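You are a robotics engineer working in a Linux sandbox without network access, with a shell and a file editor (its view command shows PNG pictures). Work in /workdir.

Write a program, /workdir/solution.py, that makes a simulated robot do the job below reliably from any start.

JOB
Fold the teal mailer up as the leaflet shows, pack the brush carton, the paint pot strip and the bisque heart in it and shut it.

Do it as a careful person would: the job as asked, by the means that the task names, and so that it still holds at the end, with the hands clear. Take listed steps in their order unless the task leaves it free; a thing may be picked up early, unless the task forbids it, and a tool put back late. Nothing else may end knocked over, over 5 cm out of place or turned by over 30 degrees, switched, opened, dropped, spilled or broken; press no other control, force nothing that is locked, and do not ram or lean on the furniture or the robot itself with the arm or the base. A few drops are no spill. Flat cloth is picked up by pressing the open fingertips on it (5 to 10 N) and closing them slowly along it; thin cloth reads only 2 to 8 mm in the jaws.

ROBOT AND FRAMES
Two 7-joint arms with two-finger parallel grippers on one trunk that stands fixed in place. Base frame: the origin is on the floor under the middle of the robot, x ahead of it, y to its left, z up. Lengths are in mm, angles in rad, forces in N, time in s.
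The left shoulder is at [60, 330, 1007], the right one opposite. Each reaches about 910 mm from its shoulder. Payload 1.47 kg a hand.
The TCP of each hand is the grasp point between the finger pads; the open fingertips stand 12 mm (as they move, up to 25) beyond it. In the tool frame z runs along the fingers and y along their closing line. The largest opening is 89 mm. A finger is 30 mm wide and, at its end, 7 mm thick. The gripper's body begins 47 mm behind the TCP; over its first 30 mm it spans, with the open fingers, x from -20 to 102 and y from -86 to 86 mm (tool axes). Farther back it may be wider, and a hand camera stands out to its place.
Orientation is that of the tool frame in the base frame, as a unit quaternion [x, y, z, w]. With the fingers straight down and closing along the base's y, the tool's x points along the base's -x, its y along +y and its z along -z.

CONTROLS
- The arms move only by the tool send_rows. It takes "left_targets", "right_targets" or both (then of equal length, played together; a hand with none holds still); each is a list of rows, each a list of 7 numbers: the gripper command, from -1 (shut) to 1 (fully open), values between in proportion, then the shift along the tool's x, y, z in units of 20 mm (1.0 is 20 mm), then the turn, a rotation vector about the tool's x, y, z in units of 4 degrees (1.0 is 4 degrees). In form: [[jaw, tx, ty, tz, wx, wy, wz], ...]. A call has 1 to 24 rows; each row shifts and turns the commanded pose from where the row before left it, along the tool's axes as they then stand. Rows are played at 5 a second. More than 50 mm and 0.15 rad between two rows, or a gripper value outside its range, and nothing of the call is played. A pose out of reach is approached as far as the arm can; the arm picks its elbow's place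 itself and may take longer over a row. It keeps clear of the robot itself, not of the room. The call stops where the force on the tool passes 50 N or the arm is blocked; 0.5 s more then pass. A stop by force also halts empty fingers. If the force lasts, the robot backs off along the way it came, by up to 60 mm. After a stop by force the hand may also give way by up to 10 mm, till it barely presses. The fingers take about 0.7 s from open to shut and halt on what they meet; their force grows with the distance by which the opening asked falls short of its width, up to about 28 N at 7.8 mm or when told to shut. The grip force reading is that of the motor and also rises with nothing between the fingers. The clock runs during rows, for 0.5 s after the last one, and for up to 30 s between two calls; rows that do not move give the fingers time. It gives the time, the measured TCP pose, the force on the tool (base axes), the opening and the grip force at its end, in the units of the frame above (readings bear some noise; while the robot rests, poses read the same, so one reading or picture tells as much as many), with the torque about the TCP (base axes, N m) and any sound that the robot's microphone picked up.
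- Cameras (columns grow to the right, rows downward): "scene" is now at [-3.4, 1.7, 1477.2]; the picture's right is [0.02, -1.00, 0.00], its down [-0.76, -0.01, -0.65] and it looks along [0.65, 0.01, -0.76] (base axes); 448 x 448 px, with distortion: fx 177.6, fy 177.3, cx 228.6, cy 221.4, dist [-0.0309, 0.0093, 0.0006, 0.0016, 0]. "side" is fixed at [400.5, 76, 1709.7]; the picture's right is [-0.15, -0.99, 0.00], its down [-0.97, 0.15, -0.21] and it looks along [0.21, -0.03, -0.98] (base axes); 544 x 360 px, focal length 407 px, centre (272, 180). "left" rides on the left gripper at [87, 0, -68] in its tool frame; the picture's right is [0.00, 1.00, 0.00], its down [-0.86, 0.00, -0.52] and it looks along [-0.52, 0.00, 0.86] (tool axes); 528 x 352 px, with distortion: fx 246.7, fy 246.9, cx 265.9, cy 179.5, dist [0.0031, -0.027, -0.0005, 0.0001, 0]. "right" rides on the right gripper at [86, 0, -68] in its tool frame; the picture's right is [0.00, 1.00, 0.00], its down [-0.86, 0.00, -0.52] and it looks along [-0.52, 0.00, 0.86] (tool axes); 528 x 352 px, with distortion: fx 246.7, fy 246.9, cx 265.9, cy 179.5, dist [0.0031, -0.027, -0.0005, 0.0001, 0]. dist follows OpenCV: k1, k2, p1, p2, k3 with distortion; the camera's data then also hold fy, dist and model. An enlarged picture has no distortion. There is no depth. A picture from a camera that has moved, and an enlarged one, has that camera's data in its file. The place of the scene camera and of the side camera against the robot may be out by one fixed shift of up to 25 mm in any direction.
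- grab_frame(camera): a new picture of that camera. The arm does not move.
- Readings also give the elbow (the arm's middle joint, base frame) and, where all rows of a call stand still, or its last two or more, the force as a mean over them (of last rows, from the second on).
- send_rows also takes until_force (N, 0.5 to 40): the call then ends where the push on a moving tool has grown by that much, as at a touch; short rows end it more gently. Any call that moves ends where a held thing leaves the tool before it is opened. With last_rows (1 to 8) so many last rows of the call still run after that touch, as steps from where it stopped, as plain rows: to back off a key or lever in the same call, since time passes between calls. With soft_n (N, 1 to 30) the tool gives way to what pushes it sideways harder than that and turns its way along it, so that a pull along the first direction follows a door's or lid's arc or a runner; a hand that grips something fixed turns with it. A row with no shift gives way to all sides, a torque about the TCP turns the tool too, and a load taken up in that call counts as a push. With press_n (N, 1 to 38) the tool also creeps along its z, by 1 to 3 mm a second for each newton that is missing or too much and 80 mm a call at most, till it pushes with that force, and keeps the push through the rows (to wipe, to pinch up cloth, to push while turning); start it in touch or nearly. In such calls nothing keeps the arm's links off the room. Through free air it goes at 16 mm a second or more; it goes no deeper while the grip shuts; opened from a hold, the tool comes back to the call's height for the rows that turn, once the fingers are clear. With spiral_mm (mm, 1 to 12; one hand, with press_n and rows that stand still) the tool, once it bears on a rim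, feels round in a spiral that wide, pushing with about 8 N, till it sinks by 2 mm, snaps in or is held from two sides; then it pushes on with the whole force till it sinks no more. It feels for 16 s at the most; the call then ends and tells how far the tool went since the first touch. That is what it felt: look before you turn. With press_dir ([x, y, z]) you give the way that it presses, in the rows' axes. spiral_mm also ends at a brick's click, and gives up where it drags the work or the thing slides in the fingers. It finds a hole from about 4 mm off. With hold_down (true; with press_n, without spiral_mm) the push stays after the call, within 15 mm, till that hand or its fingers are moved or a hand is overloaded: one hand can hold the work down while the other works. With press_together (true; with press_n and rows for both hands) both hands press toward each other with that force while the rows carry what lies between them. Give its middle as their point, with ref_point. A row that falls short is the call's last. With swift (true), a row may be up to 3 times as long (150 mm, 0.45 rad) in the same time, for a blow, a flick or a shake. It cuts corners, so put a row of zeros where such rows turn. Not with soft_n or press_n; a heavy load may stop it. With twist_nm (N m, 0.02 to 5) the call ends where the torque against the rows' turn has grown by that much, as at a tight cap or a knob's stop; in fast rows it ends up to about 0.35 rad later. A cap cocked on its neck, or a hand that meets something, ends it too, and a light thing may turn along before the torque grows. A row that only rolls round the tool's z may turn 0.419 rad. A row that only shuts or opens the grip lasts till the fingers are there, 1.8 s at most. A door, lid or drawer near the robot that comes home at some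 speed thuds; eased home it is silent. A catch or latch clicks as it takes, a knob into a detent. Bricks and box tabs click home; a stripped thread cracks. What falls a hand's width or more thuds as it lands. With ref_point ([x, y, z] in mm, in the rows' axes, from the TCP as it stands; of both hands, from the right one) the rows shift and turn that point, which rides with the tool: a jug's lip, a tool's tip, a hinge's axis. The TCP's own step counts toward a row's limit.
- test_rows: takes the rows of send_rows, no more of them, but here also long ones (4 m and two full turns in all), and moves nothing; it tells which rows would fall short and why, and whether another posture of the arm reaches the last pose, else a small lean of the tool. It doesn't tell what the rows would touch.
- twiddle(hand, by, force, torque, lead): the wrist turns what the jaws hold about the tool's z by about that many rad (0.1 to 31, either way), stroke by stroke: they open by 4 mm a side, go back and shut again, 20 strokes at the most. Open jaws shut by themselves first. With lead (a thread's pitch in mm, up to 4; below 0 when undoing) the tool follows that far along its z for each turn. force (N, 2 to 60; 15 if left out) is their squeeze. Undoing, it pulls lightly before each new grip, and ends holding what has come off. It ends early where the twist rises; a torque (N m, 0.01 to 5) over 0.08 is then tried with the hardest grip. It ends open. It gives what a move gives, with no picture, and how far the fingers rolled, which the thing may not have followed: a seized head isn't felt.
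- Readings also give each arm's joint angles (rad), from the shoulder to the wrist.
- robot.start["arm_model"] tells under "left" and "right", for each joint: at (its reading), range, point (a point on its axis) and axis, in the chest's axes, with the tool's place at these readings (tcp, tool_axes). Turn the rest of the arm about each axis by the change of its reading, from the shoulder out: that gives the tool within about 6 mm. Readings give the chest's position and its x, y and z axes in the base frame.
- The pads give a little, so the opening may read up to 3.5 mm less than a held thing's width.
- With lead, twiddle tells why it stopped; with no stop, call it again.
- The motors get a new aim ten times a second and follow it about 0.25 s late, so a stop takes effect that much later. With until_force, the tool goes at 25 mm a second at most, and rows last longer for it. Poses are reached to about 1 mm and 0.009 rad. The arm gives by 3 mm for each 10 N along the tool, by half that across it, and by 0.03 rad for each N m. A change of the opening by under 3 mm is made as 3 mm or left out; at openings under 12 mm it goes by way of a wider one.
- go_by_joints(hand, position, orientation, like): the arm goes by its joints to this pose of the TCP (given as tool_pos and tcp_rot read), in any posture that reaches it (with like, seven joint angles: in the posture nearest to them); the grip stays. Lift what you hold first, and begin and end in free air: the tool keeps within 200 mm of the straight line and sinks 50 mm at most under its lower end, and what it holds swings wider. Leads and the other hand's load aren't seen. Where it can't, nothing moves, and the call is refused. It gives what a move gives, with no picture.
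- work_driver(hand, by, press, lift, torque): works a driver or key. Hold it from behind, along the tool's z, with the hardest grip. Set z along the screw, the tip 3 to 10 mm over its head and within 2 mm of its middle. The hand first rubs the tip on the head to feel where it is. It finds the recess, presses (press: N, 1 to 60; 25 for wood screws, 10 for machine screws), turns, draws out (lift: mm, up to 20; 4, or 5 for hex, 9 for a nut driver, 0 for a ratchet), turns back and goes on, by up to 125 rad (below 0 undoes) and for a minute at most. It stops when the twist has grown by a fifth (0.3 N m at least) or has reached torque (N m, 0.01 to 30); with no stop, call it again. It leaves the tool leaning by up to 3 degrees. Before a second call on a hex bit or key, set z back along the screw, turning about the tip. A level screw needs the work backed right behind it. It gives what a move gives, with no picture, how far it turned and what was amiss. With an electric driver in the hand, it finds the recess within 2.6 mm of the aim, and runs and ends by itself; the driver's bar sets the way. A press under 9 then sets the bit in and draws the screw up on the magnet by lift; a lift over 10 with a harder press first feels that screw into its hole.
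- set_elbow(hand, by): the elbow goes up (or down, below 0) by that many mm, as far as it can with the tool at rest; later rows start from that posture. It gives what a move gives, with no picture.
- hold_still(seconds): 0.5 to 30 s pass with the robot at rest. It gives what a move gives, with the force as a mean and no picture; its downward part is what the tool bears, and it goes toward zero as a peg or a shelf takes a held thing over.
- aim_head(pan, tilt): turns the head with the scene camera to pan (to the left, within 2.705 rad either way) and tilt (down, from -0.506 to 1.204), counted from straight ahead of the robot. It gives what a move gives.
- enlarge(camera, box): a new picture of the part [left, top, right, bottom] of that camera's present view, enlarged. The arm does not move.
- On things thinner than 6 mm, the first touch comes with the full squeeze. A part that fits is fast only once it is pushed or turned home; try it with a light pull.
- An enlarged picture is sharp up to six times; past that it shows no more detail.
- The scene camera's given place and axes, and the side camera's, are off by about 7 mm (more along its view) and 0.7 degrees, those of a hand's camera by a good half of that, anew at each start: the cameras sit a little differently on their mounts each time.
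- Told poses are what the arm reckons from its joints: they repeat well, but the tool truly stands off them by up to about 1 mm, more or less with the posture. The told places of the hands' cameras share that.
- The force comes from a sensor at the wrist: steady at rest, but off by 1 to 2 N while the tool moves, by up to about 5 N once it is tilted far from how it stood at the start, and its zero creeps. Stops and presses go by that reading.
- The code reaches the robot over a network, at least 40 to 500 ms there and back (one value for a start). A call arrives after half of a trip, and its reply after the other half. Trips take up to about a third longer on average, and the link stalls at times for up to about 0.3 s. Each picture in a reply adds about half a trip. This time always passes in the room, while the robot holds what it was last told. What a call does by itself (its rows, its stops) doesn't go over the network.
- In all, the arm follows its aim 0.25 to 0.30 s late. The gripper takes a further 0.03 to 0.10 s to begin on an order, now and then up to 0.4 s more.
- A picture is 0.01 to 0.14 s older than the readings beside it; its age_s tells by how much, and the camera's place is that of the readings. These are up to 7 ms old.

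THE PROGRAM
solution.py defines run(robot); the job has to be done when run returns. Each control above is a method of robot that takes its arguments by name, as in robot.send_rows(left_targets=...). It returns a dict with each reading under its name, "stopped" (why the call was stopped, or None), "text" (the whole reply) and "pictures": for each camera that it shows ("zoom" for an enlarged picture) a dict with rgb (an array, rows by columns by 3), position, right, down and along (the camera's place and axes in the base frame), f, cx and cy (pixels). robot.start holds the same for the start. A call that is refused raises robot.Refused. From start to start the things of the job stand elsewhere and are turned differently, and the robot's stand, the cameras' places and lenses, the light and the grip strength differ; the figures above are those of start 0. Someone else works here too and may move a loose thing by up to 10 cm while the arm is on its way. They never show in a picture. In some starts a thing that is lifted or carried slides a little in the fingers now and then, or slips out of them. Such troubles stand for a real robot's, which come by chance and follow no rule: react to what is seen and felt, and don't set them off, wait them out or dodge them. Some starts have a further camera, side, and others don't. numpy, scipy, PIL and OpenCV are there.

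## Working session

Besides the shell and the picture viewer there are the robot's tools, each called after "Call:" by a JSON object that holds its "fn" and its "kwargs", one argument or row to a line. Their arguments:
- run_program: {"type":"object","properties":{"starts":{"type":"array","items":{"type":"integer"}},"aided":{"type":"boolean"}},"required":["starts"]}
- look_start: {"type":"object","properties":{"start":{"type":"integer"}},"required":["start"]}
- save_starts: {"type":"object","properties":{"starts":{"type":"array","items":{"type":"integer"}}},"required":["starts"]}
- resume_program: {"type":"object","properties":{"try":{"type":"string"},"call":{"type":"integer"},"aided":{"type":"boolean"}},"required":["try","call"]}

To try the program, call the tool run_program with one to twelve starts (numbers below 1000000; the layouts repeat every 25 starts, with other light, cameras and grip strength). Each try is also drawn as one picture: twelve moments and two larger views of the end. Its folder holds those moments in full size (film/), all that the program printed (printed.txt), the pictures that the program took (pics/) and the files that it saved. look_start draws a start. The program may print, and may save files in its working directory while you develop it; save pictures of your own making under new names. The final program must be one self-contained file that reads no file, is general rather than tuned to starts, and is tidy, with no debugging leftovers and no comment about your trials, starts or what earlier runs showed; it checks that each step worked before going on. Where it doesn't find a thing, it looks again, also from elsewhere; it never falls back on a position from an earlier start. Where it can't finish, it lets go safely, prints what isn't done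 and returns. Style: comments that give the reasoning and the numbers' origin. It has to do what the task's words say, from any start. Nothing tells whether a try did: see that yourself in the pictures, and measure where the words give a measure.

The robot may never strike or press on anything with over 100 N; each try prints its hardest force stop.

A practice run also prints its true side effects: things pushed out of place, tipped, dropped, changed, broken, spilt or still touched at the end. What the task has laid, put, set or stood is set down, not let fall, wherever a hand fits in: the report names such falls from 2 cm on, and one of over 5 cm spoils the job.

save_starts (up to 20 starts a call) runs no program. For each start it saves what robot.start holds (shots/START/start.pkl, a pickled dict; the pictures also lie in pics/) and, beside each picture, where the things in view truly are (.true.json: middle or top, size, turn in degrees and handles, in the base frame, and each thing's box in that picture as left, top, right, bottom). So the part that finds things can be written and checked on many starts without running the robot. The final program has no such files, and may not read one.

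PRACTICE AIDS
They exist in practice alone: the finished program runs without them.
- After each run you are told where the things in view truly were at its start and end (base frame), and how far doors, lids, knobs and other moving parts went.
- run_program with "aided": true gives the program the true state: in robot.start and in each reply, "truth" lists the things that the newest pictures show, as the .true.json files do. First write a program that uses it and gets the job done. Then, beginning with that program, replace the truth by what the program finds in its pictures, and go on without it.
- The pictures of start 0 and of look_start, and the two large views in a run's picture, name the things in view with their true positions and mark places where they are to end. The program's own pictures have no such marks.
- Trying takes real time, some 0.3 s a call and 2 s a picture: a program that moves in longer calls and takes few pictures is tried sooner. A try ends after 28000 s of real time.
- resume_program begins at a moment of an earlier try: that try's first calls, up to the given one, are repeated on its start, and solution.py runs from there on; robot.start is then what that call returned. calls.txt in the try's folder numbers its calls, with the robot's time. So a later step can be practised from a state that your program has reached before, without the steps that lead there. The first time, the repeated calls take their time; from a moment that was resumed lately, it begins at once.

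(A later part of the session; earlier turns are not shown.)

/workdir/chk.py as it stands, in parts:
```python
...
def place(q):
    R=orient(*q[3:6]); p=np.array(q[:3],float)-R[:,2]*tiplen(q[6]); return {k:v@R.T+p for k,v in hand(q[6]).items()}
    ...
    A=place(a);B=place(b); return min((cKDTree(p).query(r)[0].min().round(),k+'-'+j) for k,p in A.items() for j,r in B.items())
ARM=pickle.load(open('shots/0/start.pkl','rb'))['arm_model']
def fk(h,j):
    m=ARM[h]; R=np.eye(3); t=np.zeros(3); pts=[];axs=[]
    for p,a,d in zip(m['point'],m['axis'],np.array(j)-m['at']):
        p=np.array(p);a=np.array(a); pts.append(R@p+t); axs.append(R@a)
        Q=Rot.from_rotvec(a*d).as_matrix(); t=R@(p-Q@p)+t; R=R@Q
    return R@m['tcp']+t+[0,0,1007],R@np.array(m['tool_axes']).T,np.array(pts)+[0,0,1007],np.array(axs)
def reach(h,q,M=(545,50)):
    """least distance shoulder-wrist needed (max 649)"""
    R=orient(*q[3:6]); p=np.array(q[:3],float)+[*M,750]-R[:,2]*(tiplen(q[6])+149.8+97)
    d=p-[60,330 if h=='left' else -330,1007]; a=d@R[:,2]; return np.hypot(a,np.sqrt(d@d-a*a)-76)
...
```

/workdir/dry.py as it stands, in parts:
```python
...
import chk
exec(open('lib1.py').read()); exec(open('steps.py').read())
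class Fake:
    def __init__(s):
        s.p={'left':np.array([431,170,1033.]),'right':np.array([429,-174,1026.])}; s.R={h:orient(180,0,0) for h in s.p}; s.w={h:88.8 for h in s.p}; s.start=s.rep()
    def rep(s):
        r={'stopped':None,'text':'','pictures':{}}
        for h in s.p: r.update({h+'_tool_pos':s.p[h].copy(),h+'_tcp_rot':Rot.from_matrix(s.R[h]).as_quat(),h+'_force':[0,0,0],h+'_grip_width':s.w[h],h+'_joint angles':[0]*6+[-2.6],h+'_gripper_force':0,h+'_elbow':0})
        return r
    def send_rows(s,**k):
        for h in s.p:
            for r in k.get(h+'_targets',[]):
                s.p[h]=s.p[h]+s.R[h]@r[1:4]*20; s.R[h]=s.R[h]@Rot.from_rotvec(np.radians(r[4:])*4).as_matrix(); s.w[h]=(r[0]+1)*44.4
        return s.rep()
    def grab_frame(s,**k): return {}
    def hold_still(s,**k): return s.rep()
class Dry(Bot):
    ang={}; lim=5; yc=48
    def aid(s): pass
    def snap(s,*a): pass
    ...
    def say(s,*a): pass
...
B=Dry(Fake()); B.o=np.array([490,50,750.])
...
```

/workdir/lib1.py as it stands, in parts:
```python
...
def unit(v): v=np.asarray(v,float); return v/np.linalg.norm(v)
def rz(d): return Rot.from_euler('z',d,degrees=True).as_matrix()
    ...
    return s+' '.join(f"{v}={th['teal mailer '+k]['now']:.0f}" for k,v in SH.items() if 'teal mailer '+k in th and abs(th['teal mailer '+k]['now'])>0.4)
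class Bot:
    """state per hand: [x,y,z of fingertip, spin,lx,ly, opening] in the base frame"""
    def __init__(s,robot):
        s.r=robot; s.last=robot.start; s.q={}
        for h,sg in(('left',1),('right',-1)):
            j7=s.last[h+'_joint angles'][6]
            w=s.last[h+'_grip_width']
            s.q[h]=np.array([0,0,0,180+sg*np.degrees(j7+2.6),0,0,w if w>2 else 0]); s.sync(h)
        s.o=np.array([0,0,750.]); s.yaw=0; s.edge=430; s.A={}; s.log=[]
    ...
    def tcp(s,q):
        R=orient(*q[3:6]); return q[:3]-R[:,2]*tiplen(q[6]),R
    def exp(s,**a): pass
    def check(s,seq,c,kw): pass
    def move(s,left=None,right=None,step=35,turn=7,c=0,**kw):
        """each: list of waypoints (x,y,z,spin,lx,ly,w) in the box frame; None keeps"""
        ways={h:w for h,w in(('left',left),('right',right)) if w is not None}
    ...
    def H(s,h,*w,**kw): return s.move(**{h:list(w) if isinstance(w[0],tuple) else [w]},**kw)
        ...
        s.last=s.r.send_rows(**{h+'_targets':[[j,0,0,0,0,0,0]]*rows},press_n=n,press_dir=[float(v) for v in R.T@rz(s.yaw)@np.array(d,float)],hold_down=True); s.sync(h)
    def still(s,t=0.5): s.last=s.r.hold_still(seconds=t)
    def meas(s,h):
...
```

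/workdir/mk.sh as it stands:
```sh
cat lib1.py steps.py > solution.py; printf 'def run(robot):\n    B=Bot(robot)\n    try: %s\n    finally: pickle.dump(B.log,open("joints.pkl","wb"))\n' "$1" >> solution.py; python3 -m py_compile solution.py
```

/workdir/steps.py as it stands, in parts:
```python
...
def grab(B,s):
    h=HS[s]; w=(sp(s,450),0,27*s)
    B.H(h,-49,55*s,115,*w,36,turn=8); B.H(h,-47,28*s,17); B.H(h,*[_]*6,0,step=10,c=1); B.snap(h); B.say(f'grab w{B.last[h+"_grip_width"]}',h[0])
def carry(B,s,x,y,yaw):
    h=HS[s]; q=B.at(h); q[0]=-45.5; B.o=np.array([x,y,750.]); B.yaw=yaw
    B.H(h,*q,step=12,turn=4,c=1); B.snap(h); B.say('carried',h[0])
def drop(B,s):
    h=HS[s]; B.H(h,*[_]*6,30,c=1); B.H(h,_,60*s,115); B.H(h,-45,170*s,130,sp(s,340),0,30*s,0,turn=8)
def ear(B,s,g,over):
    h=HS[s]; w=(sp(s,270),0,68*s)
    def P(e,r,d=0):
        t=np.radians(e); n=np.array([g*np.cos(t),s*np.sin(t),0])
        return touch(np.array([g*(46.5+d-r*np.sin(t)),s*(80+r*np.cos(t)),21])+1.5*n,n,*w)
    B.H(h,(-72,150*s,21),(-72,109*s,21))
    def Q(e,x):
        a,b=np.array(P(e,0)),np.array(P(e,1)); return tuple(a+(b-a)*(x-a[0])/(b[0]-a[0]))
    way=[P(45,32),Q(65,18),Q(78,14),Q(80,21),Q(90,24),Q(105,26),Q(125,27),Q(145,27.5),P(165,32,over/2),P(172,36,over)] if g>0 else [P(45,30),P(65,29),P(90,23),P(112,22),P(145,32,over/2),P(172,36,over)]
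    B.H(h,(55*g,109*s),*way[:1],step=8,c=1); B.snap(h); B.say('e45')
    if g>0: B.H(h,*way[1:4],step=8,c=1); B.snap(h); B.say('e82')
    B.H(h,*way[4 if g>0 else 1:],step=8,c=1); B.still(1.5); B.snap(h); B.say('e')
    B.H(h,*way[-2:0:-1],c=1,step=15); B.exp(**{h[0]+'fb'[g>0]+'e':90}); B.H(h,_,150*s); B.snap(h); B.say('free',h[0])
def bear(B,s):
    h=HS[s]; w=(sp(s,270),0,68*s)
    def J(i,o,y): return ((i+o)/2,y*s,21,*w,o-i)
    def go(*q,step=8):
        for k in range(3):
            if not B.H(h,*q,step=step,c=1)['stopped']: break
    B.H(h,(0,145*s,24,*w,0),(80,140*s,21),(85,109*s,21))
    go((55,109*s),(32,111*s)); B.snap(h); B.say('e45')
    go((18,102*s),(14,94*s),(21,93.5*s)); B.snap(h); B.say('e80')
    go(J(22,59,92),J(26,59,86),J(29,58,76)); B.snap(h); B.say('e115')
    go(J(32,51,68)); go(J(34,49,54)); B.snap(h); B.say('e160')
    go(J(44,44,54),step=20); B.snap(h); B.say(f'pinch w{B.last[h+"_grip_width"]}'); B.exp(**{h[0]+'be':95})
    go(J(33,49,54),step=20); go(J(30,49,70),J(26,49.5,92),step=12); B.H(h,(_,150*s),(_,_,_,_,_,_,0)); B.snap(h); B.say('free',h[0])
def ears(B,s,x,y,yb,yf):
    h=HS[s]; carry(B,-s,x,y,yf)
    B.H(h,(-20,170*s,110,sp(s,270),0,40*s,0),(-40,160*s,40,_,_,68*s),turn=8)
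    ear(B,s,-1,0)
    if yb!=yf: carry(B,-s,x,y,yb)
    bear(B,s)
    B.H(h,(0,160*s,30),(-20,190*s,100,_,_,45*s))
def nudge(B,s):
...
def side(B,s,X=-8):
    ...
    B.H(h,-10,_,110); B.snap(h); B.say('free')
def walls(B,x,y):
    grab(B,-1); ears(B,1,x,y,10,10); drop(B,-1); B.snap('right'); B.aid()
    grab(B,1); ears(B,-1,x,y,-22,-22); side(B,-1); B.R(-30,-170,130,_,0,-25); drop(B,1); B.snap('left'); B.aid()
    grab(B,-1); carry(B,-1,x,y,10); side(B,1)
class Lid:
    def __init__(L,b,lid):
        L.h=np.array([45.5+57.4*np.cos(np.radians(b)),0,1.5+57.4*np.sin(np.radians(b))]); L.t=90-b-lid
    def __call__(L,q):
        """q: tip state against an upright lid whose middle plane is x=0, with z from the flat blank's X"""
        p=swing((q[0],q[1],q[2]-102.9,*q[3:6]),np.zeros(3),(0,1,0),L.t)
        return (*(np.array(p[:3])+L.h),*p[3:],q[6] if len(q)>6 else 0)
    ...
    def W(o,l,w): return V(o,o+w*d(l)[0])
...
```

```bash
cd /workdir && cat > t4.py <<'E'
import numpy as np,chk
from lib1 import rz
def base(b,o,yaw):
    R=rz(yaw); b=np.array(b,float); return np.array([*(o+R@b[:3]),b[3]+yaw,*(R[:2,:2]@b[4:6]),b[6]])
Q={'fe':[(-72,-135,21,90,0,-68,0),(-25,-135,21,90,0,-68,0)],'be':[(80,-133,21,90,0,-68,0),(38,-133,21,90,0,-68,24)],'side':[(-8,-222,30,180,0,-52,0),(-8,-176,18,180,0,-52,0)]}
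for dx in(80,110):
  for dy in(60,80):
    for yaw in(-15,-22,-30,-38):
        out=[]
        for k,qs in Q.items():
            post=99;near=999
            for edge,yc in((430,-52),(430,48),(430,148)):
                o=np.array([edge+dx,max(85,yc+dy),750.])
                for q in qs:
                    b=base(q,o,yaw); P=np.vstack(list(chk.place(b).values())); lo=np.array([edge+33,yc-470,750]); hi=np.array([edge+137,yc-398,925])
                    post=min(post,np.linalg.norm(np.maximum(np.maximum(lo-P,P-hi),0),axis=1).min()); near=min(near,chk.reach('right',b-[0,0,750,0,0,0,0],(0,0)))
            out.append(f'{k} post {post:3.0f} near {near:3.0f}')
        print(dx,dy,yaw,' | '.join(out))
for e,x,y in((430,482,85),): print(chk.reach('right',base((-18,-250,70,180,0,-62,0),np.array([x,y,0.]),-25),(0,0)),chk.reach('right',base((-88,-150,21,90,0,-68,0),np.array([x,y,0.]),-10),(0,0)),chk.reach('right',base((-88,-150,21,90,0,-68,0),np.array([x,y,0.]),-28),(0,0)))
E
python3 t4.py
```

```text
80 60 -15 fe post  59 near 256 | be post   7 near 343 | side post  41 near 263
80 60 -22 fe post  99 near 239 | be post  12 near 309 | side post  92 near 221
80 60 -30 fe post  99 near 238 | be post  63 near 279 | side post  99 near 186
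80 60 -38 fe post  99 near 252 | be post  99 near 262 | side post  99 near 172
80 80 -15 fe post  73 near 256 | be post  27 near 343 | side post  50 near 263
80 80 -22 fe post  99 near 239 | be post  32 near 309 | side post  99 near 221
80 80 -30 fe post  99 near 238 | be post  73 near 279 | side post  99 near 186
80 80 -38 fe post  99 near 252 | be post  99 near 262 | side post  99 near 172
110 60 -15 fe post  40 near 281 | be post   7 near 371 | side post  18 near 293
110 60 -22 fe post  83 near 262 | be post  11 near 336 | side post  66 near 249
110 60 -30 fe post  99 near 257 | be post  38 near 304 | side post  99 near 211
110 60 -38 fe post  99 near 270 | be post  96 near 285 | side post  99 near 193
110 80 -15 fe post  58 near 281 | be post  27 near 371 | side post  29 near 293
110 80 -22 fe post  97 near 262 | be post  31 near 336 | side post  77 near 249
110 80 -30 fe post  99 near 257 | be post  53 near 304 | side post  99 near 211
110 80 -38 fe post  99 near 270 | be post  99 near 285 | side post  99 near 193
142.7017374027978 232.78912564461916 204.33162535449603
```

```bash
cd /workdir && python3 - <<'E'
s=open('steps.py').read()
a=s.index("def walls(B,x,y):"); b=s.index("class Lid:")
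s=s[:a]+'''def walls(B,edge,yc):
    x=edge+110; yl=max(85,yc+40); yr=max(85,yc+80)
    grab(B,-1); ears(B,1,x,yl,10,10); drop(B,-1); B.snap('right'); B.aid()
    grab(B,1); ears(B,-1,x,yr,-28,-20); side(B,-1); B.R(-30,-170,130,_,0,-25); drop(B,1); B.snap('left'); B.aid()
    grab(B,-1); carry(B,-1,x,yl,10); side(B,1)
'''+s[b:]
s=s.replace("B.H(h,(-72,150*s,21),(-72,109*s,21))","B.H(h,(-72,135*s,21),(-72,109*s,21))")
s=s.replace("B.H(h,(0,145*s,24,*w,0),(80,140*s,21),(85,109*s,21))","B.H(h,(0,140*s,24,*w,0),(80,134*s,21),(85,109*s,21))")
s=s.replace("B.H(h,(_,150*s),(_,_,_,_,_,_,0)); B.snap(h)","B.H(h,(_,134*s),(_,_,_,_,_,_,0)); B.snap(h)").replace("B.H(h,(0,160*s,30),(-20,190*s,100,_,_,45*s))","B.H(h,(0,140*s,30),(-20,190*s,100,_,_,45*s))")
s=s.replace("B.H(h,_,150*s); B.snap(h); B.say('free',h[0])","B.H(h,_,135*s); B.snap(h); B.say('free',h[0])").replace("(-40,160*s,40,_,_,68*s),turn=8)","(-40,145*s,40,_,_,68*s),turn=8)")
open('steps.py','w').write(s)
E
for c in "430 48" "430 148" "480 98" "480 -52"; do set -- $c; echo == $c; python3 dry.py "B.edge=$1;B.yc=$2;B.o=np.array([$1+60,max(85,$2+37),750.]);B.yaw=0;B.move(left=(-20,190,120,270,0,0,0),right=(-100,-40,90,0,-30,-10,0),c=1);B.exp(F=82,B=83);walls(B,$1,$2)" | grep -v "pad-.[oti]=4 @"; done
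bash mk.sh 'B.aid(); B.L(-20,190,120); walls(B,430,48); B.L(-30,260,150,_,0,25); carry(B,-1,540,135,-8); drop(B,-1); B.snap("right"); B.aid(); pack(B); B.aid(); B.L(-30,260,150,_,0,25); flaps(B,110); crease(B); shut(B)'
```

```text
== 430 48
bear:86 r:pad-rt=5 @ [-4, -138, 22, 97, 8, -67, 0]
ears:99 r:NEAR=250 @ [-20, -190, 100, 90, 0, -45, 0]
side:109 r:NEAR=230 @ [-8, -222, 45, 180, 0, -50, 0]
side:111 r:NEAR=237 @ [-8, -219, 28, 180, 0, -52, 0]
side:112 r:NEAR=267 @ [-8, -182, 27, 180, 0, -52, 0]
side:113 r:NEAR=267 @ [-8, -180, 30, 180, 0, -52, 0]
side:126 r:pad-ro=3 r:pad-rt=1 r:pad-ri=3 @ [-2, -79, 61, 180, 0, 0, 0]
side:126 l:pad-lo=3 l:pad-lt=1 l:pad-li=3 @ [-2, 79, 61, 180, 0, 0, 0]
== 430 148
bear:86 r:pad-rt=5 @ [-4, -138, 22, 97, 8, -67, 0]
side:126 r:pad-ro=3 r:pad-rt=1 r:pad-ri=3 @ [-2, -79, 61, 180, 0, 0, 0]
side:126 l:pad-lo=3 l:pad-lt=1 l:pad-li=3 @ [-2, 79, 61, 180, 0, 0, 0]
== 480 98
bear:86 r:pad-rt=5 @ [-4, -138, 22, 97, 8, -67, 0]
side:126 r:pad-ro=3 r:pad-rt=1 r:pad-ri=3 @ [-3, -79, 61, 180, 0, 0, 0]
side:126 l:pad-lo=3 l:pad-lt=1 l:pad-li=3 @ [-2, 79, 61, 180, 0, 0, 0]
== 480 -52
bear:86 r:pad-rt=5 @ [-4, -138, 22, 97, 8, -67, 0]
side:109 r:NEAR=263 @ [-8, -222, 45, 180, 0, -50, 0]
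side:111 r:NEAR=268 @ [-8, -219, 28, 180, 0, -52, 0]
side:126 r:pad-ro=3 r:pad-rt=1 r:pad-ri=3 @ [-3, -79, 61, 180, 0, 0, 0]
side:126 l:pad-lo=3 l:pad-lt=1 l:pad-li=3 @ [-2, 79, 61, 180, 0, 0, 0]
```

Call:
{"fn": "resume_program", "kwargs": {
  "try": "runs/039_start12",
  "call": 60,
  "aided": true
}}

```text
start 12: the program ran to its end; ended at 236 s after 75 calls; force stops 0; side effects: kit box front is still touched; picture: runs/043_start12/film.png
truly, at the start (base frame, mm): teal mailer middle [577.0, 56.0, 751.0], turned -93.0 degrees; brush carton middle [738.0, -177.0, 758.0], turned 134.0 degrees; teal mailer inside top [581.0, 56.0, 753.0], turned -93.0 degrees; paint pot strip middle [717.0, 236.0, 758.0], turned -71.0 degrees; bisque heart middle [645.0, -281.0, 758.0], turned 4.0 degrees; teal mailer left front ear middle [511.0, 159.0, 751.0], turned to -0.0 degrees (shut 90.0, open 0.0); teal mailer front wall middle [504.0, 60.0, 751.0], turned to 0.0 degrees (shut 90.0, open 0.0); teal mailer right front ear middle [499.0, -39.0, 751.0], turned to -0.0 degrees (shut 90.0, open 0.0); teal mailer right inner wall middle [568.0, -119.0, 751.0], turned to -0.0 degrees (shut 90.0, open 0.0); teal mailer left outer wall middle [584.0, 168.0, 751.0], turned to -0.0 degrees (shut 90.0, open 0.0); teal mailer left wall top middle [585.0, 200.0, 751.0], turned to -0.0 degrees (shut 90.0, open 0.0); teal mailer right wall top middle [569.0, -88.0, 751.0], turned to -0.0 degrees (shut 90.0, open 0.0); teal mailer left inner wall middle [587.0, 231.0, 751.0], turned to -0.0 degrees (shut 90.0, open 0.0); teal mailer right outer wall middle [571.0, -56.0, 751.0], turned to -0.0 degrees (shut 90.0, open 0.0); drying fan plug middle [515.0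, -422.0, 865.0], turned 0.0 degrees; teal mailer left back ear middle [655.0, 151.0, 751.0], turned to 0.0 degrees (shut 90.0, open 0.0)
truly, at the end (base frame, mm): teal mailer middle [540.0, 129.0, 752.0], turned -118.0 degrees; brush carton middle [738.0, -177.0, 758.0], turned 134.0 degrees; teal mailer inside top [544.0, 127.0, 753.0], turned -118.0 degrees; paint pot strip middle [717.0, 236.0, 758.0], turned -71.0 degrees; bisque heart middle [645.0, -281.0, 758.0], turned 4.0 degrees; teal mailer front wall middle [500.0, 150.0, 780.0], turned to 89.9 degrees (shut 90.0, open 0.0); teal mailer left front ear middle [554.0, 211.0, 779.0], turned to 92.3 degrees (shut 90.0, open 0.0); teal mailer left back ear middle [604.0, 185.0, 781.0], turned to 92.0 degrees (shut 90.0, open 0.0); teal mailer left outer wall middle [593.0, 228.0, 752.0], turned to 0.2 degrees (shut 90.0, open 0.0); teal mailer back wall middle [584.0, 106.0, 780.0], turned to 82.1 degrees (shut 90.0, open 0.0); teal mailer right front ear middle [481.0, 72.0, 779.0], turned to 93.7 degrees (shut 90.0, open 0.0); teal mailer right inner wall middle [458.0, -26.0, 752.0], turned to -0.0 degrees (shut 90.0, open 0.0); teal mailer left wall top middle [608.0, 256.0, 752.0], turned to 1.1 degrees (shut 90.0, open 0.0); teal mailer lid middle [596.0, 100.0, 851.0], turned to -4.1 degrees (shut 90.0, open 0.0); teal mailer left lid wing middle [638.0, 181.0, 851.0], turned to 1.2 degrees (shut 90.0, open 0.0); teal mailer right wall top middle [473.0, 2.0, 752.0], turned to -0.0 degrees (shut 90.0, open 0.0)
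truly, parts that move: teal mailer left front ear turns from 90 (shut) to 0 (open) degrees: -0 at the start, -1 to 166.7 on the way, 92.3 at the end; teal mailer front wall turns from 90 (shut) to 0 (open) degrees: 0 at the start, 0 to 90.6 on the way, 89.9 at the end; teal mailer right front ear turns from 90 (shut) to 0 (open) degrees: -0 at the start, -1 to 169.5 on the way, 93.7 at the end; teal mailer right inner wall turns from 90 (shut) to 0 (open) degrees: -0 at the start, -0 to -0 on the way, -0 at the end; teal mailer left outer wall turns from 90 (shut) to 0 (open) degrees: -0 at the start, -0 to 0.2 on the way, 0.2 at the end; teal mailer left wall top turns from 90 (shut) to 0 (open) degrees: -0 at the start, -0 to 1.2 on the way, 1.1 at the end; teal mailer right wall top turns from 90 (shut) to 0 (open) degrees: -0 at the start, -0 to -0 on the way, -0 at the end; teal mailer left inner wall turns from 90 (shut) to 0 (open) degrees: -0 at the start, -0 to -0 on the way, 0 at the end
e=-1 lbe=73 rbe=-11 ro=1 lt=1 lw=1
164 e115 l(43.3 76.3 21.4) F(0.6 1.1 0.3) r(-45.8 -29.6 16.9) F(0.5 -1.6 1.9) M[540, 87, 752] 10 t0 F=90 B=79 lfe=92 rfe=-1 lbe=110 rbe=-11 ro=1 lt=1 lw=1
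166 e160 l(40.9 54.1 21.4) F(1.0 1.8 -0.4) r(-46.1 -29.8 16.9) F(-0.1 -1.7 1.7) M[539, 87, 752] 10 t0 F=90 B=87 LID=-4 lfe=92 rfe=-1 lbe=158 ro=1 lt=1 lw=1
168 pinch w6.8 l(43.7 53.9 21.5) F(0.6 2.2 0.0) r(-45.7 -29.3 17.0) F(-0.1 -1.4 2.1) M[539, 87, 752] 10 t0 F=90 B=89 LID=-4 lfe=92 rfe=-1 lbe=172 ro=1 lt=1 lw=1
174 free l(37.9 133.6 21.0) F(0.2 0.2 0.0) M[539, 87, 752] 10 t0 F=90 B=82 lfe=92 rfe=-1 lbe=92 rbe=-11 ro=1 lt=1 lw=1
192 grab w2.8 l(-46.9 27.7 17.2) F(0.5 0.0 0.2) M[538, 87, 752] 10 t0 F=90 B=81 LID=-4 lfe=92 rfe=-1 lbe=92 lt=1 lw=1
195 carried l(-46.0 28.1 17.0) F(0.2 0.4 0.2) M[540, 129, 752] -20 t0 F=90 B=80 LID=-4 lfe=92 rfe=-1 lbe=92 lt=1 lw=1
202 e45 l(-45.4 28.2 17.1) F(2.2 0.3 0.2) r(-31.6 -110.0 20.0) F(-1.3 -0.4 -0.3) M[541, 129, 752] -19 t0 F=90 B=79 lfe=92 rfe=35 lbe=92 rbe=-11 ro=1 lt=1
207 e l(-46.1 28.0 16.9) F(-0.5 0.2 0.2) r(-26.0 -46.5 22.0) F(1.3 -0.3 0.2) M[540, 129, 752] -20 t0 F=90 B=79 lfe=92 rfe=168 lbe=92 rbe=-11 ro=1
210 free r(-24.7 -135.1 21.0) F(0.4 0.3 0.0) M[540, 129, 752] -20 t0 F=90 B=79 lfe=92 rfe=94 lbe=92 rbe=-11 ro=1 lt=1
212 carried l(-45.0 27.8 17.0) F(0.2 0.1 0.3) M[541, 129, 752] -28 t0 F=90 B=79 lfe=92 rfe=94 lbe=92 rbe=-11 ro=0 lt=1
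216 e45 l(-46.0 28.3 16.8) F(-1.6 0.4 -0.1) r(32.6 -110.8 21.6) F(1.9 -0.2 0.1) M[539, 129, 752] -29 t0 F=90 B=93 lfe=92 rfe=94 lbe=92 rbe=31 ro=0
218 e80 l(-45.4 28.6 17.1) F(0.4 1.4 0.5) r(21.2 -93.4 21.4) F(-0.2 -1.3 0.5) M[541, 129, 752] -28 t0 F=90 B=89 lfe=92 rfe=94 lbe=92 rbe=74 ro=0
221 e115 l(-45.6 28.6 17.0) F(0.5 1.6 0.4) r(43.7 -75.7 21.5) F(-0.1 -1.7 0.2) M[541, 129, 752] -28 t0 F=90 B=80 lfe=92 rfe=94 lbe=92 rbe=111 ro=0
223 e160 l(-45.7 28.6 17.0) F(0.1 1.9 0.2) r(41.6 -53.8 21.3) F(0.2 -1.4 0.3) M[541, 129, 752] -28 t0 F=90 B=88 LID=-4 lfe=92 rfe=94 lbe=92 rbe=158 ro=0
225 pinch w6.8 l(-45.5 28.4 17.0) F(0.4 1.4 0.2) r(44.6 -54.0 21.5) F(0.2 -1.4 0.3) M[541, 129, 752] -28 t0 F=90 B=89 LID=-4 lfe=92 rfe=94 lbe=92 rbe=172 ro=0
230 free r(37.9 -134.2 21.2) F(0.1 -0.8 0.0) M[540, 129, 752] -28 t0 F=90 B=84 lfe=92 rfe=94 lbe=92 rbe=91 ro=0
SHORT right 64.0 [-1.028, -1.548, 1.459, 2.726, 2.241, 1.679, -3.06] [-46.1, -51.8, 1020.0] ["right hand out of reach, approached as far as the arm can: row 12 (row 12: the arm would meet the robot's body; short by 2.0 mm and 0.14 rad)"]
```

```bash
cd /workdir && ls runs/043_start12; python3 - <<'E'
import pickle,numpy as np,chk,glob
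f=glob.glob('runs/043_start12/**/joints.pkl',recursive=True)[0]
L=pickle.load(open(f,'rb'))
for H in('right','left'):
  print(H); last=None
  for h,t,j in L:
    if h!=H: continue
    if last is not None and np.abs(np.array(j)-last).max()<0.25: continue
    last=np.array(j); p,R,pts,ax=chk.fk(h,j)
    print(f'{t:.0f}',np.round(j,2).tolist(),'tcp',p.round().astype(int).tolist(),'z',R[:,2].round(1).tolist(),'elb',pts[3].round().astype(int).tolist())
E
```

```text
calls.txt
film
film.png
joints.pkl
pics
printed.txt
solution.py
right
136 [1.37, 0.12, -0.79, 2.27, 0.8, 0.68, 1.53] tcp [444, -8, 887] z [-0.0, 0.5, -0.9] elb [111, -268, 1294]
137 [1.29, 0.45, -0.66, 2.19, 1.25, 0.66, 1.22] tcp [446, 19, 788] z [-0.0, 0.5, -0.9] elb [136, -180, 1253]
141 [1.16, 0.64, -0.66, 1.9, 1.17, 0.88, 1.17] tcp [502, 40, 788] z [-0.1, 0.4, -0.9] elb [173, -152, 1217]
182 [0.89, 0.28, -0.67, 2.01, 0.82, 1.05, -0.76] tcp [527, -100, 900] z [-0.1, 0.5, -0.9] elb [161, -257, 1277]
198 [0.93, 0.4, -0.5, 2.51, 2.26, 1.13, -2.78] tcp [445, -15, 798] z [0.3, 0.9, -0.4] elb [173, -220, 1260]
205 [0.96, 0.6, -0.39, 2.2, 2.39, 1.02, -2.7] tcp [492, 72, 781] z [0.3, 0.9, -0.4] elb [195, -173, 1221]
231 [1.05, -0.04, -0.4, 2.54, 1.88, 0.31, -2.23] tcp [425, -46, 867] z [0.3, 0.6, -0.7] elb [95, -310, 1302]
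236 [-1.03, -1.55, 1.46, 2.73, 2.24, 1.68, -3.06] tcp [424, -72, 858] z [0.3, 0.6, -0.7] elb [-47, -52, 1020]
left
132 [-1.71, 1.04, 1.66, 2.46, -0.6, 0.82, -2.76] tcp [466, 263, 891] z [0.1, -0.6, -0.8] elb [78, 586, 1159]
145 [-1.59, 1.24, 1.18, 2.45, 0.02, 0.54, -1.92] tcp [472, 246, 799] z [0.2, -0.9, -0.4] elb [104, 614, 1084]
151 [-1.28, 1.35, 1.15, 2.4, 0.01, 0.27, -1.86] tcp [502, 151, 780] z [0.2, -0.9, -0.4] elb [189, 594, 1051]
158 [-1.2, 1.37, 1.14, 1.97, 0.02, 0.62, -1.84] tcp [602, 232, 780] z [0.2, -0.9, -0.4] elb [211, 584, 1044]
161 [-1.31, 1.34, 1.15, 2.24, 0.01, 0.47, -1.86] tcp [540, 205, 780] z [0.2, -0.9, -0.4] elb [181, 598, 1053]
175 [-1.69, 0.78, 1.48, 2.44, 0.01, 0.66, -1.62] tcp [484, 289, 866] z [0.1, -0.7, -0.7] elb [88, 544, 1212]
188 [-1.74, 0.06, 2.01, 2.41, 0.65, 0.65, 1.38] tcp [480, 150, 886] z [0.1, -0.5, -0.9] elb [107, 335, 1301]
190 [-1.92, -0.41, 2.26, 2.31, 1.3, 0.73, 1.08] tcp [486, 116, 788] z [0.1, -0.4, -0.9] elb [149, 206, 1262]
195 [-2.21, -0.56, 2.28, 2.08, 1.03, 1.12, 0.66] tcp [510, 181, 789] z [-0.2, -0.4, -0.9] elb [203, 205, 1236]
```

```bash
cd /workdir && cat > t5.py <<'E'
import pickle,numpy as np,chk,glob,sys
from scipy.spatial.transform import Rotation as Rot
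L=pickle.load(open(sys.argv[1],'rb'))
def step(h,j,p,R,W):
    for _ in range(6):
        t,Q,pts,ax=chk.fk(h,j); e=np.r_[(p-t)/1000,Rot.from_matrix(R@Q.T).as_rotvec()]
        if np.abs(e).max()<1e-5: break
        J=np.vstack([np.cross(ax,t-pts).T/1000,ax.T]); j=j+W@J.T@np.linalg.solve(J@W@J.T+1e-6*np.eye(6),e)
    return j
for H in('right','left'):
    S=[(t,np.array(j)) for h,t,j in L if h==H]
    for (t0,a),(t1,b) in zip(S,S[1:]):
        if np.abs(a-b).max()<0.25: continue
        p0,R0,_,_=chk.fk(H,a); p1,R1,pts,ax=chk.fk(H,b); rv=Rot.from_matrix(R1@R0.T).as_rotvec()
        j=a.copy()
        for k in np.linspace(0,1,30)[1:]: j=step(H,j,p0+(p1-p0)*k,Rot.from_rotvec(rv*k).as_matrix()@R0,np.eye(7))
        print(H[0],f'{t1:.0f}',np.round(b,2).tolist(),'err',np.round(j-b,2).tolist())
E
python3 t5.py runs/043_start12/joints.pkl
```

```text
r 137 [1.29, 0.45, -0.66, 2.19, 1.25, 0.66, 1.22] err [-0.03, -0.01, 0.04, 0.0, -0.02, -0.02, 0.01]
r 141 [1.16, 0.64, -0.66, 1.9, 1.17, 0.88, 1.17] err [-0.01, -0.01, 0.01, 0.0, -0.01, -0.01, 0.0]
r 182 [0.89, 0.28, -0.67, 2.01, 0.82, 1.05, -0.76] err [-0.01, -0.0, 0.01, 0.0, -0.0, -0.0, 0.0]
r 198 [0.93, 0.4, -0.5, 2.51, 2.26, 1.13, -2.78] err [-0.04, -0.01, 0.04, -0.0, -0.0, -0.01, -0.01]
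r 231 [1.05, -0.04, -0.4, 2.54, 1.88, 0.31, -2.23] err [0.03, -0.0, -0.03, -0.0, 0.0, -0.0, -0.0]
r 236 [-1.03, -1.55, 1.46, 2.73, 2.24, 1.68, -3.06] err [2.03, 1.48, -1.87, -0.14, -0.38, -1.34, -0.62]
l 145 [-1.59, 1.24, 1.18, 2.45, 0.02, 0.54, -1.92] err [0.01, -0.02, -0.0, -0.0, 0.04, 0.0, -0.03]
l 158 [-1.2, 1.37, 1.14, 1.97, 0.02, 0.62, -1.84] err [0.0, -0.0, -0.0, -0.0, 0.01, 0.0, -0.01]
l 175 [-1.69, 0.78, 1.48, 2.44, 0.01, 0.66, -1.62] err [0.0, -0.01, -0.0, -0.0, 0.01, 0.0, -0.01]
l 188 [-1.74, 0.06, 2.01, 2.41, 0.65, 0.65, 1.38] err [-0.24, -0.02, 0.24, -0.0, 0.03, 0.02, -0.02]
l 190 [-1.92, -0.41, 2.26, 2.31, 1.3, 0.73, 1.08] err [0.02, -0.01, -0.02, -0.0, 0.01, 0.01, -0.0]
l 195 [-2.21, -0.56, 2.28, 2.08, 1.03, 1.12, 0.66] err [-0.0, 0.0, 0.0, 0.0, -0.0, -0.0, 0.0]
```

```bash
cd /workdir
python3 - <<'E'
import pickle,numpy as np
A=pickle.load(open('shots/0/start.pkl','rb'))['arm_model']
print(A.keys(), A['left'].keys())
M={h:{k:np.round(A[h][k],5).tolist() for k in('at','range','point','axis','tcp','tool_axes')} for h in('left','right')}
s=open('lib1.py').read()
s=s.replace("class Bot:","ARM0="+repr(M)+'''
def fk(m,j):
    R=np.eye(3); t=np.zeros(3); pts=[];axs=[]
    for p,a,d in zip(np.array(m['point']),np.array(m['axis']),np.array(j)-m['at']):
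        pts.append(R@p+t); axs.append(R@a)
        Q=Rot.from_rotvec(a*d).as_matrix(); t=R@(p-Q@p)+t; R=R@Q
    return R@m['tcp']+t,R@np.array(m['tool_axes']).T,np.array(pts),np.array(axs)
def track(m,j,p,R):
    for _i in range(8):
        t,Q,pts,ax=fk(m,j); e=np.r_[(p-t)/1000,Rot.from_matrix(R@Q.T).as_rotvec()]; J=np.vstack([np.cross(ax,t-pts).T/1000,ax.T])
        if np.abs(e).max()<1e-4: break
        d=J.T@np.linalg.solve(J@J.T+1e-5*np.eye(6),e); j=j+d*min(1,0.3/np.abs(d).max())
    return j,J
def swivel(m,j):
    pts=fk(m,j)[2]; u=unit(pts[5]-pts[0]); side=unit(np.cross([0,0,1],u)); e=pts[3]-pts[0]
    return np.degrees(np.arctan2(e@side,e@np.cross(u,side)))*np.sign(pts[0][1])
class Bot:''',1)
s=s.replace("    def still(s,t=0.5)",'''    def elbow(s,h,goal):
        m=ARM0[h]; j=np.array(s.last[h+'_joint angles']); p,R=fk(m,j)[:2]; way=[j]; a0=swivel(m,j)
        for i in range(300):
            a=swivel(m,j)
            if abs(a-goal)<2: break
            n=np.linalg.svd(track(m,j,p,R)[1])[2][-1]*0.04
            j=track(m,j+n*np.sign((swivel(m,j+n*0.1)-a)*(goal-a)),p,R)[0]
            if np.abs(j-way[-1]).max()>0.6: way.append(j)
        if np.abs(j-way[-1]).max()>0.1: way.append(j)
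        P,Q=s.tcp(s.q[h])
        for j in way[1:]: s.last=s.r.go_by_joints(hand=h,position=P.tolist(),orientation=Rot.from_matrix(Q).as_quat().tolist(),like=j.tolist())
        s.log.append((h,s.last.get('time'),list(s.last[h+'_joint angles'])))
        s.say(f"elbow {a0:.0f}>{swivel(m,s.last[h+'_joint angles']):.0f} in {len(way)-1}",h[0])
    def still(s,t=0.5)''',1)
open('lib1.py','w').write(s)
s=open('dry.py').read()
s=s.replace("s.w={h:88.8 for h in s.p}; s.start=s.rep()","s.w={h:88.8 for h in s.p}; s.j={h:np.array(ARM0[h]['at']) for h in s.p}; s.J={}; s.start=s.rep()")
s=s.replace("h+'_joint angles':[0]*6+[-2.6]","h+'_joint angles':list(s.j[h])")
s=s.replace("s.w[h]=(r[0]+1)*44.4\n","""s.w[h]=(r[0]+1)*44.4
                if JS:
                    s.j[h]=track(ARM0[h],s.j[h],s.p[h]-[0,0,1007],s.R[h])[0]
                    fr=[f.function for f in inspect.stack(0) if f.function not in('send_rows','check','move','L','R','H','<listcomp>','hold','go','let','press')][0]
                    if not s.seg[h] or s.seg[h][-1][0]!=fr: s.seg[h].append((fr,[]))
                    s.seg[h][-1][1].append(s.j[h])
""")
s=s.replace("    def grab_frame(s,**k)","""    seg={'left':[],'right':[]}
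    def go_by_joints(s,hand,like,**k): s.j[hand]=np.array(like); return s.rep()
    def report(s):
        for h in s.seg:
            m=ARM0[h]; lo,hi=np.array(m['range']).T
            for fr,js in s.seg[h]:
                js=np.array(js); mg=np.minimum(js-lo,hi-js).min(0); sw=[swivel(m,j) for j in js[::2]]; el=np.array([fk(m,j)[2][3] for j in js[::2]])
                bad=' '.join(f'J{i+1}:{mg[i]:.2f}' for i in range(7) if mg[i]<0.45)
                if bad or min(sw)<-35 or JS>1: print(h[0],f'{fr:8s} sw {sw[0]:.0f}[{min(sw):.0f}..{max(sw):.0f}] |y|>{np.abs(el[:,1]).min():.0f} J6 {js[:,5].min():.1f}',bad,js[-1].round(1).tolist())
    def grab_frame(s,**k)""")
s=s.replace("    def check(s,seq,c,kw):\n","    def check(s,seq,c,kw):\n        if JS: return\n")
s=s.replace("class Fake:","JS=int(sys.argv[2]) if len(sys.argv)>2 else 0\nclass Fake:")
s+="if JS: B.r.report()\n"
open('dry.py','w').write(s)
E
time python3 dry.py "B.edge=430;B.yc=48;B.o=np.array([577,56,750.]);B.yaw=-3;cage(B,430,85);B.o=np.array([490,85,750.]);B.yaw=0;back1(B);back2(B);front1(B);front2(B);B.L(-20,190,120);walls(B,430,48)" 2
```

```text
dict_keys(['left', 'right']) dict_keys(['at', 'range', 'point', 'axis', 'slides', 'tcp', 'tool_axes'])
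[577.  56. 750.] -3
[np.float64(1.6944162392191127), np.float64(0.4579742826368916), np.float64(-0.868144605369411), np.float64(2.2575646024189466), np.float64(-1.74418959802014), np.float64(0.17281383772925163), np.float64(2.683057315000776)]
l cage     sw 4[-23..4] |y|>201 J6 0.8  [0.8, 0.5, -0.6, 1.9, 0.4, 0.9, 1.6]
l back1    sw -16[-16..17] |y|>226 J6 0.9 J7:-0.32 [0.2, 0.8, -0.1, 1.4, 0.7, 1.4, -0.2]
l back2    sw -6[-9..-3] |y|>266 J6 0.6  [0.1, 0.6, -0.3, 1.5, 0.6, 1.4, -0.4]
l front1   sw -8[-8..4] |y|>314 J6 0.5 J7:-0.92 [0.0, 0.3, 0.2, 2.4, 1.1, 0.6, -3.9]
l front2   sw 4[0..5] |y|>323 J6 0.6 J7:-1.29 [-0.1, 0.0, 0.1, 2.4, 0.9, 0.8, -3.8]
l <module> sw -0[-0..-0] |y|>334 J6 0.9 J7:-0.78 [-0.2, -0.1, 0.0, 2.4, 0.8, 1.0, -3.8]
l ears     sw -0[-0..1] |y|>336 J6 0.9 J7:-0.66 [-0.3, 0.4, 0.0, 2.3, 1.3, 1.2, -2.8]
l ear      sw 1[1..5] |y|>360 J6 1.1 J7:0.20 [-0.3, 0.5, 0.1, 2.3, 1.3, 1.2, -2.8]
l bear     sw 2[2..5] |y|>368 J6 1.1 J7:0.33 [-0.3, 0.6, 0.1, 2.1, 1.3, 1.2, -2.7]
l ears     sw 2[-0..2] |y|>357 J6 1.0 J7:0.34 [-0.2, 0.1, -0.0, 2.4, 1.0, 1.0, -2.3]
l grab     sw -0[-0..5] |y|>305 J6 0.4  [0.1, 0.3, 0.3, 2.4, 0.9, 0.4, 1.3]
l carry    sw 5[4..5] |y|>306 J6 0.4  [-0.1, 0.4, 0.2, 2.0, 0.5, 0.9, 0.9]
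l side     sw 5[5..7] |y|>332 J6 0.9  [-0.1, 0.4, 0.2, 2.0, 0.5, 0.9, 0.9]
l drop     sw 5[3..10] |y|>328 J6 0.9  [-0.4, 0.5, 0.4, 1.6, 0.3, 1.4, -1.0]
l side     sw 10[5..18] |y|>311 J6 0.5 J7:-0.96 [-0.1, 0.2, 0.4, 2.1, -0.1, 0.9, -2.6]
r cage     sw 22[-52..22] |y|>90 J6 1.1  [1.3, 1.0, -1.1, 1.5, 0.9, 1.2, 1.6]
r back1    sw -48[-67..-8] |y|>55 J6 -0.5  [2.1, 1.3, -1.1, 2.4, 0.0, -0.5, -1.4]
r back2    sw -66[-66..-15] |y|>57 J6 -0.5  [1.7, 0.3, -0.9, 2.4, -0.5, 0.1, -1.7]
r front1   sw -13[-21..0] |y|>133 J6 0.1 J7:0.01 [1.8, 0.5, -0.8, 2.3, -1.8, 0.2, 2.9]
r front2   sw -20[-24..-12] |y|>137 J6 0.1 J7:0.24 [1.7, 0.1, -0.8, 2.5, -1.0, 0.3, 1.8]
r grab     sw -3[-13..-2] |y|>180 J6 0.2  [1.2, 0.5, -0.5, 2.1, 1.2, 0.6, 1.3]
r carry    sw -14[-17..-14] |y|>164 J6 0.6  [1.1, 0.6, -0.6, 1.9, 1.1, 0.8, 1.2]
r drop     sw -17[-17..-8] |y|>164 J6 0.8  [0.8, 0.3, -0.6, 2.0, 0.8, 1.0, -0.7]
r ears     sw -7[-7..-1] |y|>252 J6 0.4 J7:0.25 [0.8, 0.4, -0.4, 2.5, 2.2, 1.1, -2.8]
r ear      sw -8[-11..-8] |y|>181 J6 1.0 J7:0.19 [0.8, 0.5, -0.4, 2.4, 2.3, 1.1, -2.8]
r bear     sw -10[-14..-9] |y|>184 J6 1.0 J7:0.21 [0.8, 0.5, -0.4, 2.4, 2.4, 1.1, -2.8]
r ears     sw -10[-10..-1] |y|>217 J6 0.3 J7:0.22 [1.0, -0.0, -0.3, 2.5, 1.9, 0.3, -2.2]
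r side     sw 1[-22..1] |y|>128 J6 0.2 J7:-1.23 [1.3, 0.6, -0.7, 1.7, 0.4, 1.1, -2.2]
r walls    sw -15[-15..-3] |y|>191 J6 0.3  [1.5, -0.1, -0.8, 2.5, 0.3, 0.3, -2.3]
r grab     sw 3[-26..3] |y|>114 J6 0.3  [1.5, 0.7, -0.7, 1.9, 1.4, 0.5, 1.9]
r carry    sw -25[-25..-23] |y|>116 J6 0.5  [1.2, 0.7, -0.7, 1.9, 1.2, 0.9, 1.2]
r side     sw -22[-22..-20] |y|>151 J6 0.9  [1.2, 0.7, -0.7, 1.9, 1.2, 0.9, 1.2]
real	0m2.321s
user	0m2.279s
sys	0m0.084s
```

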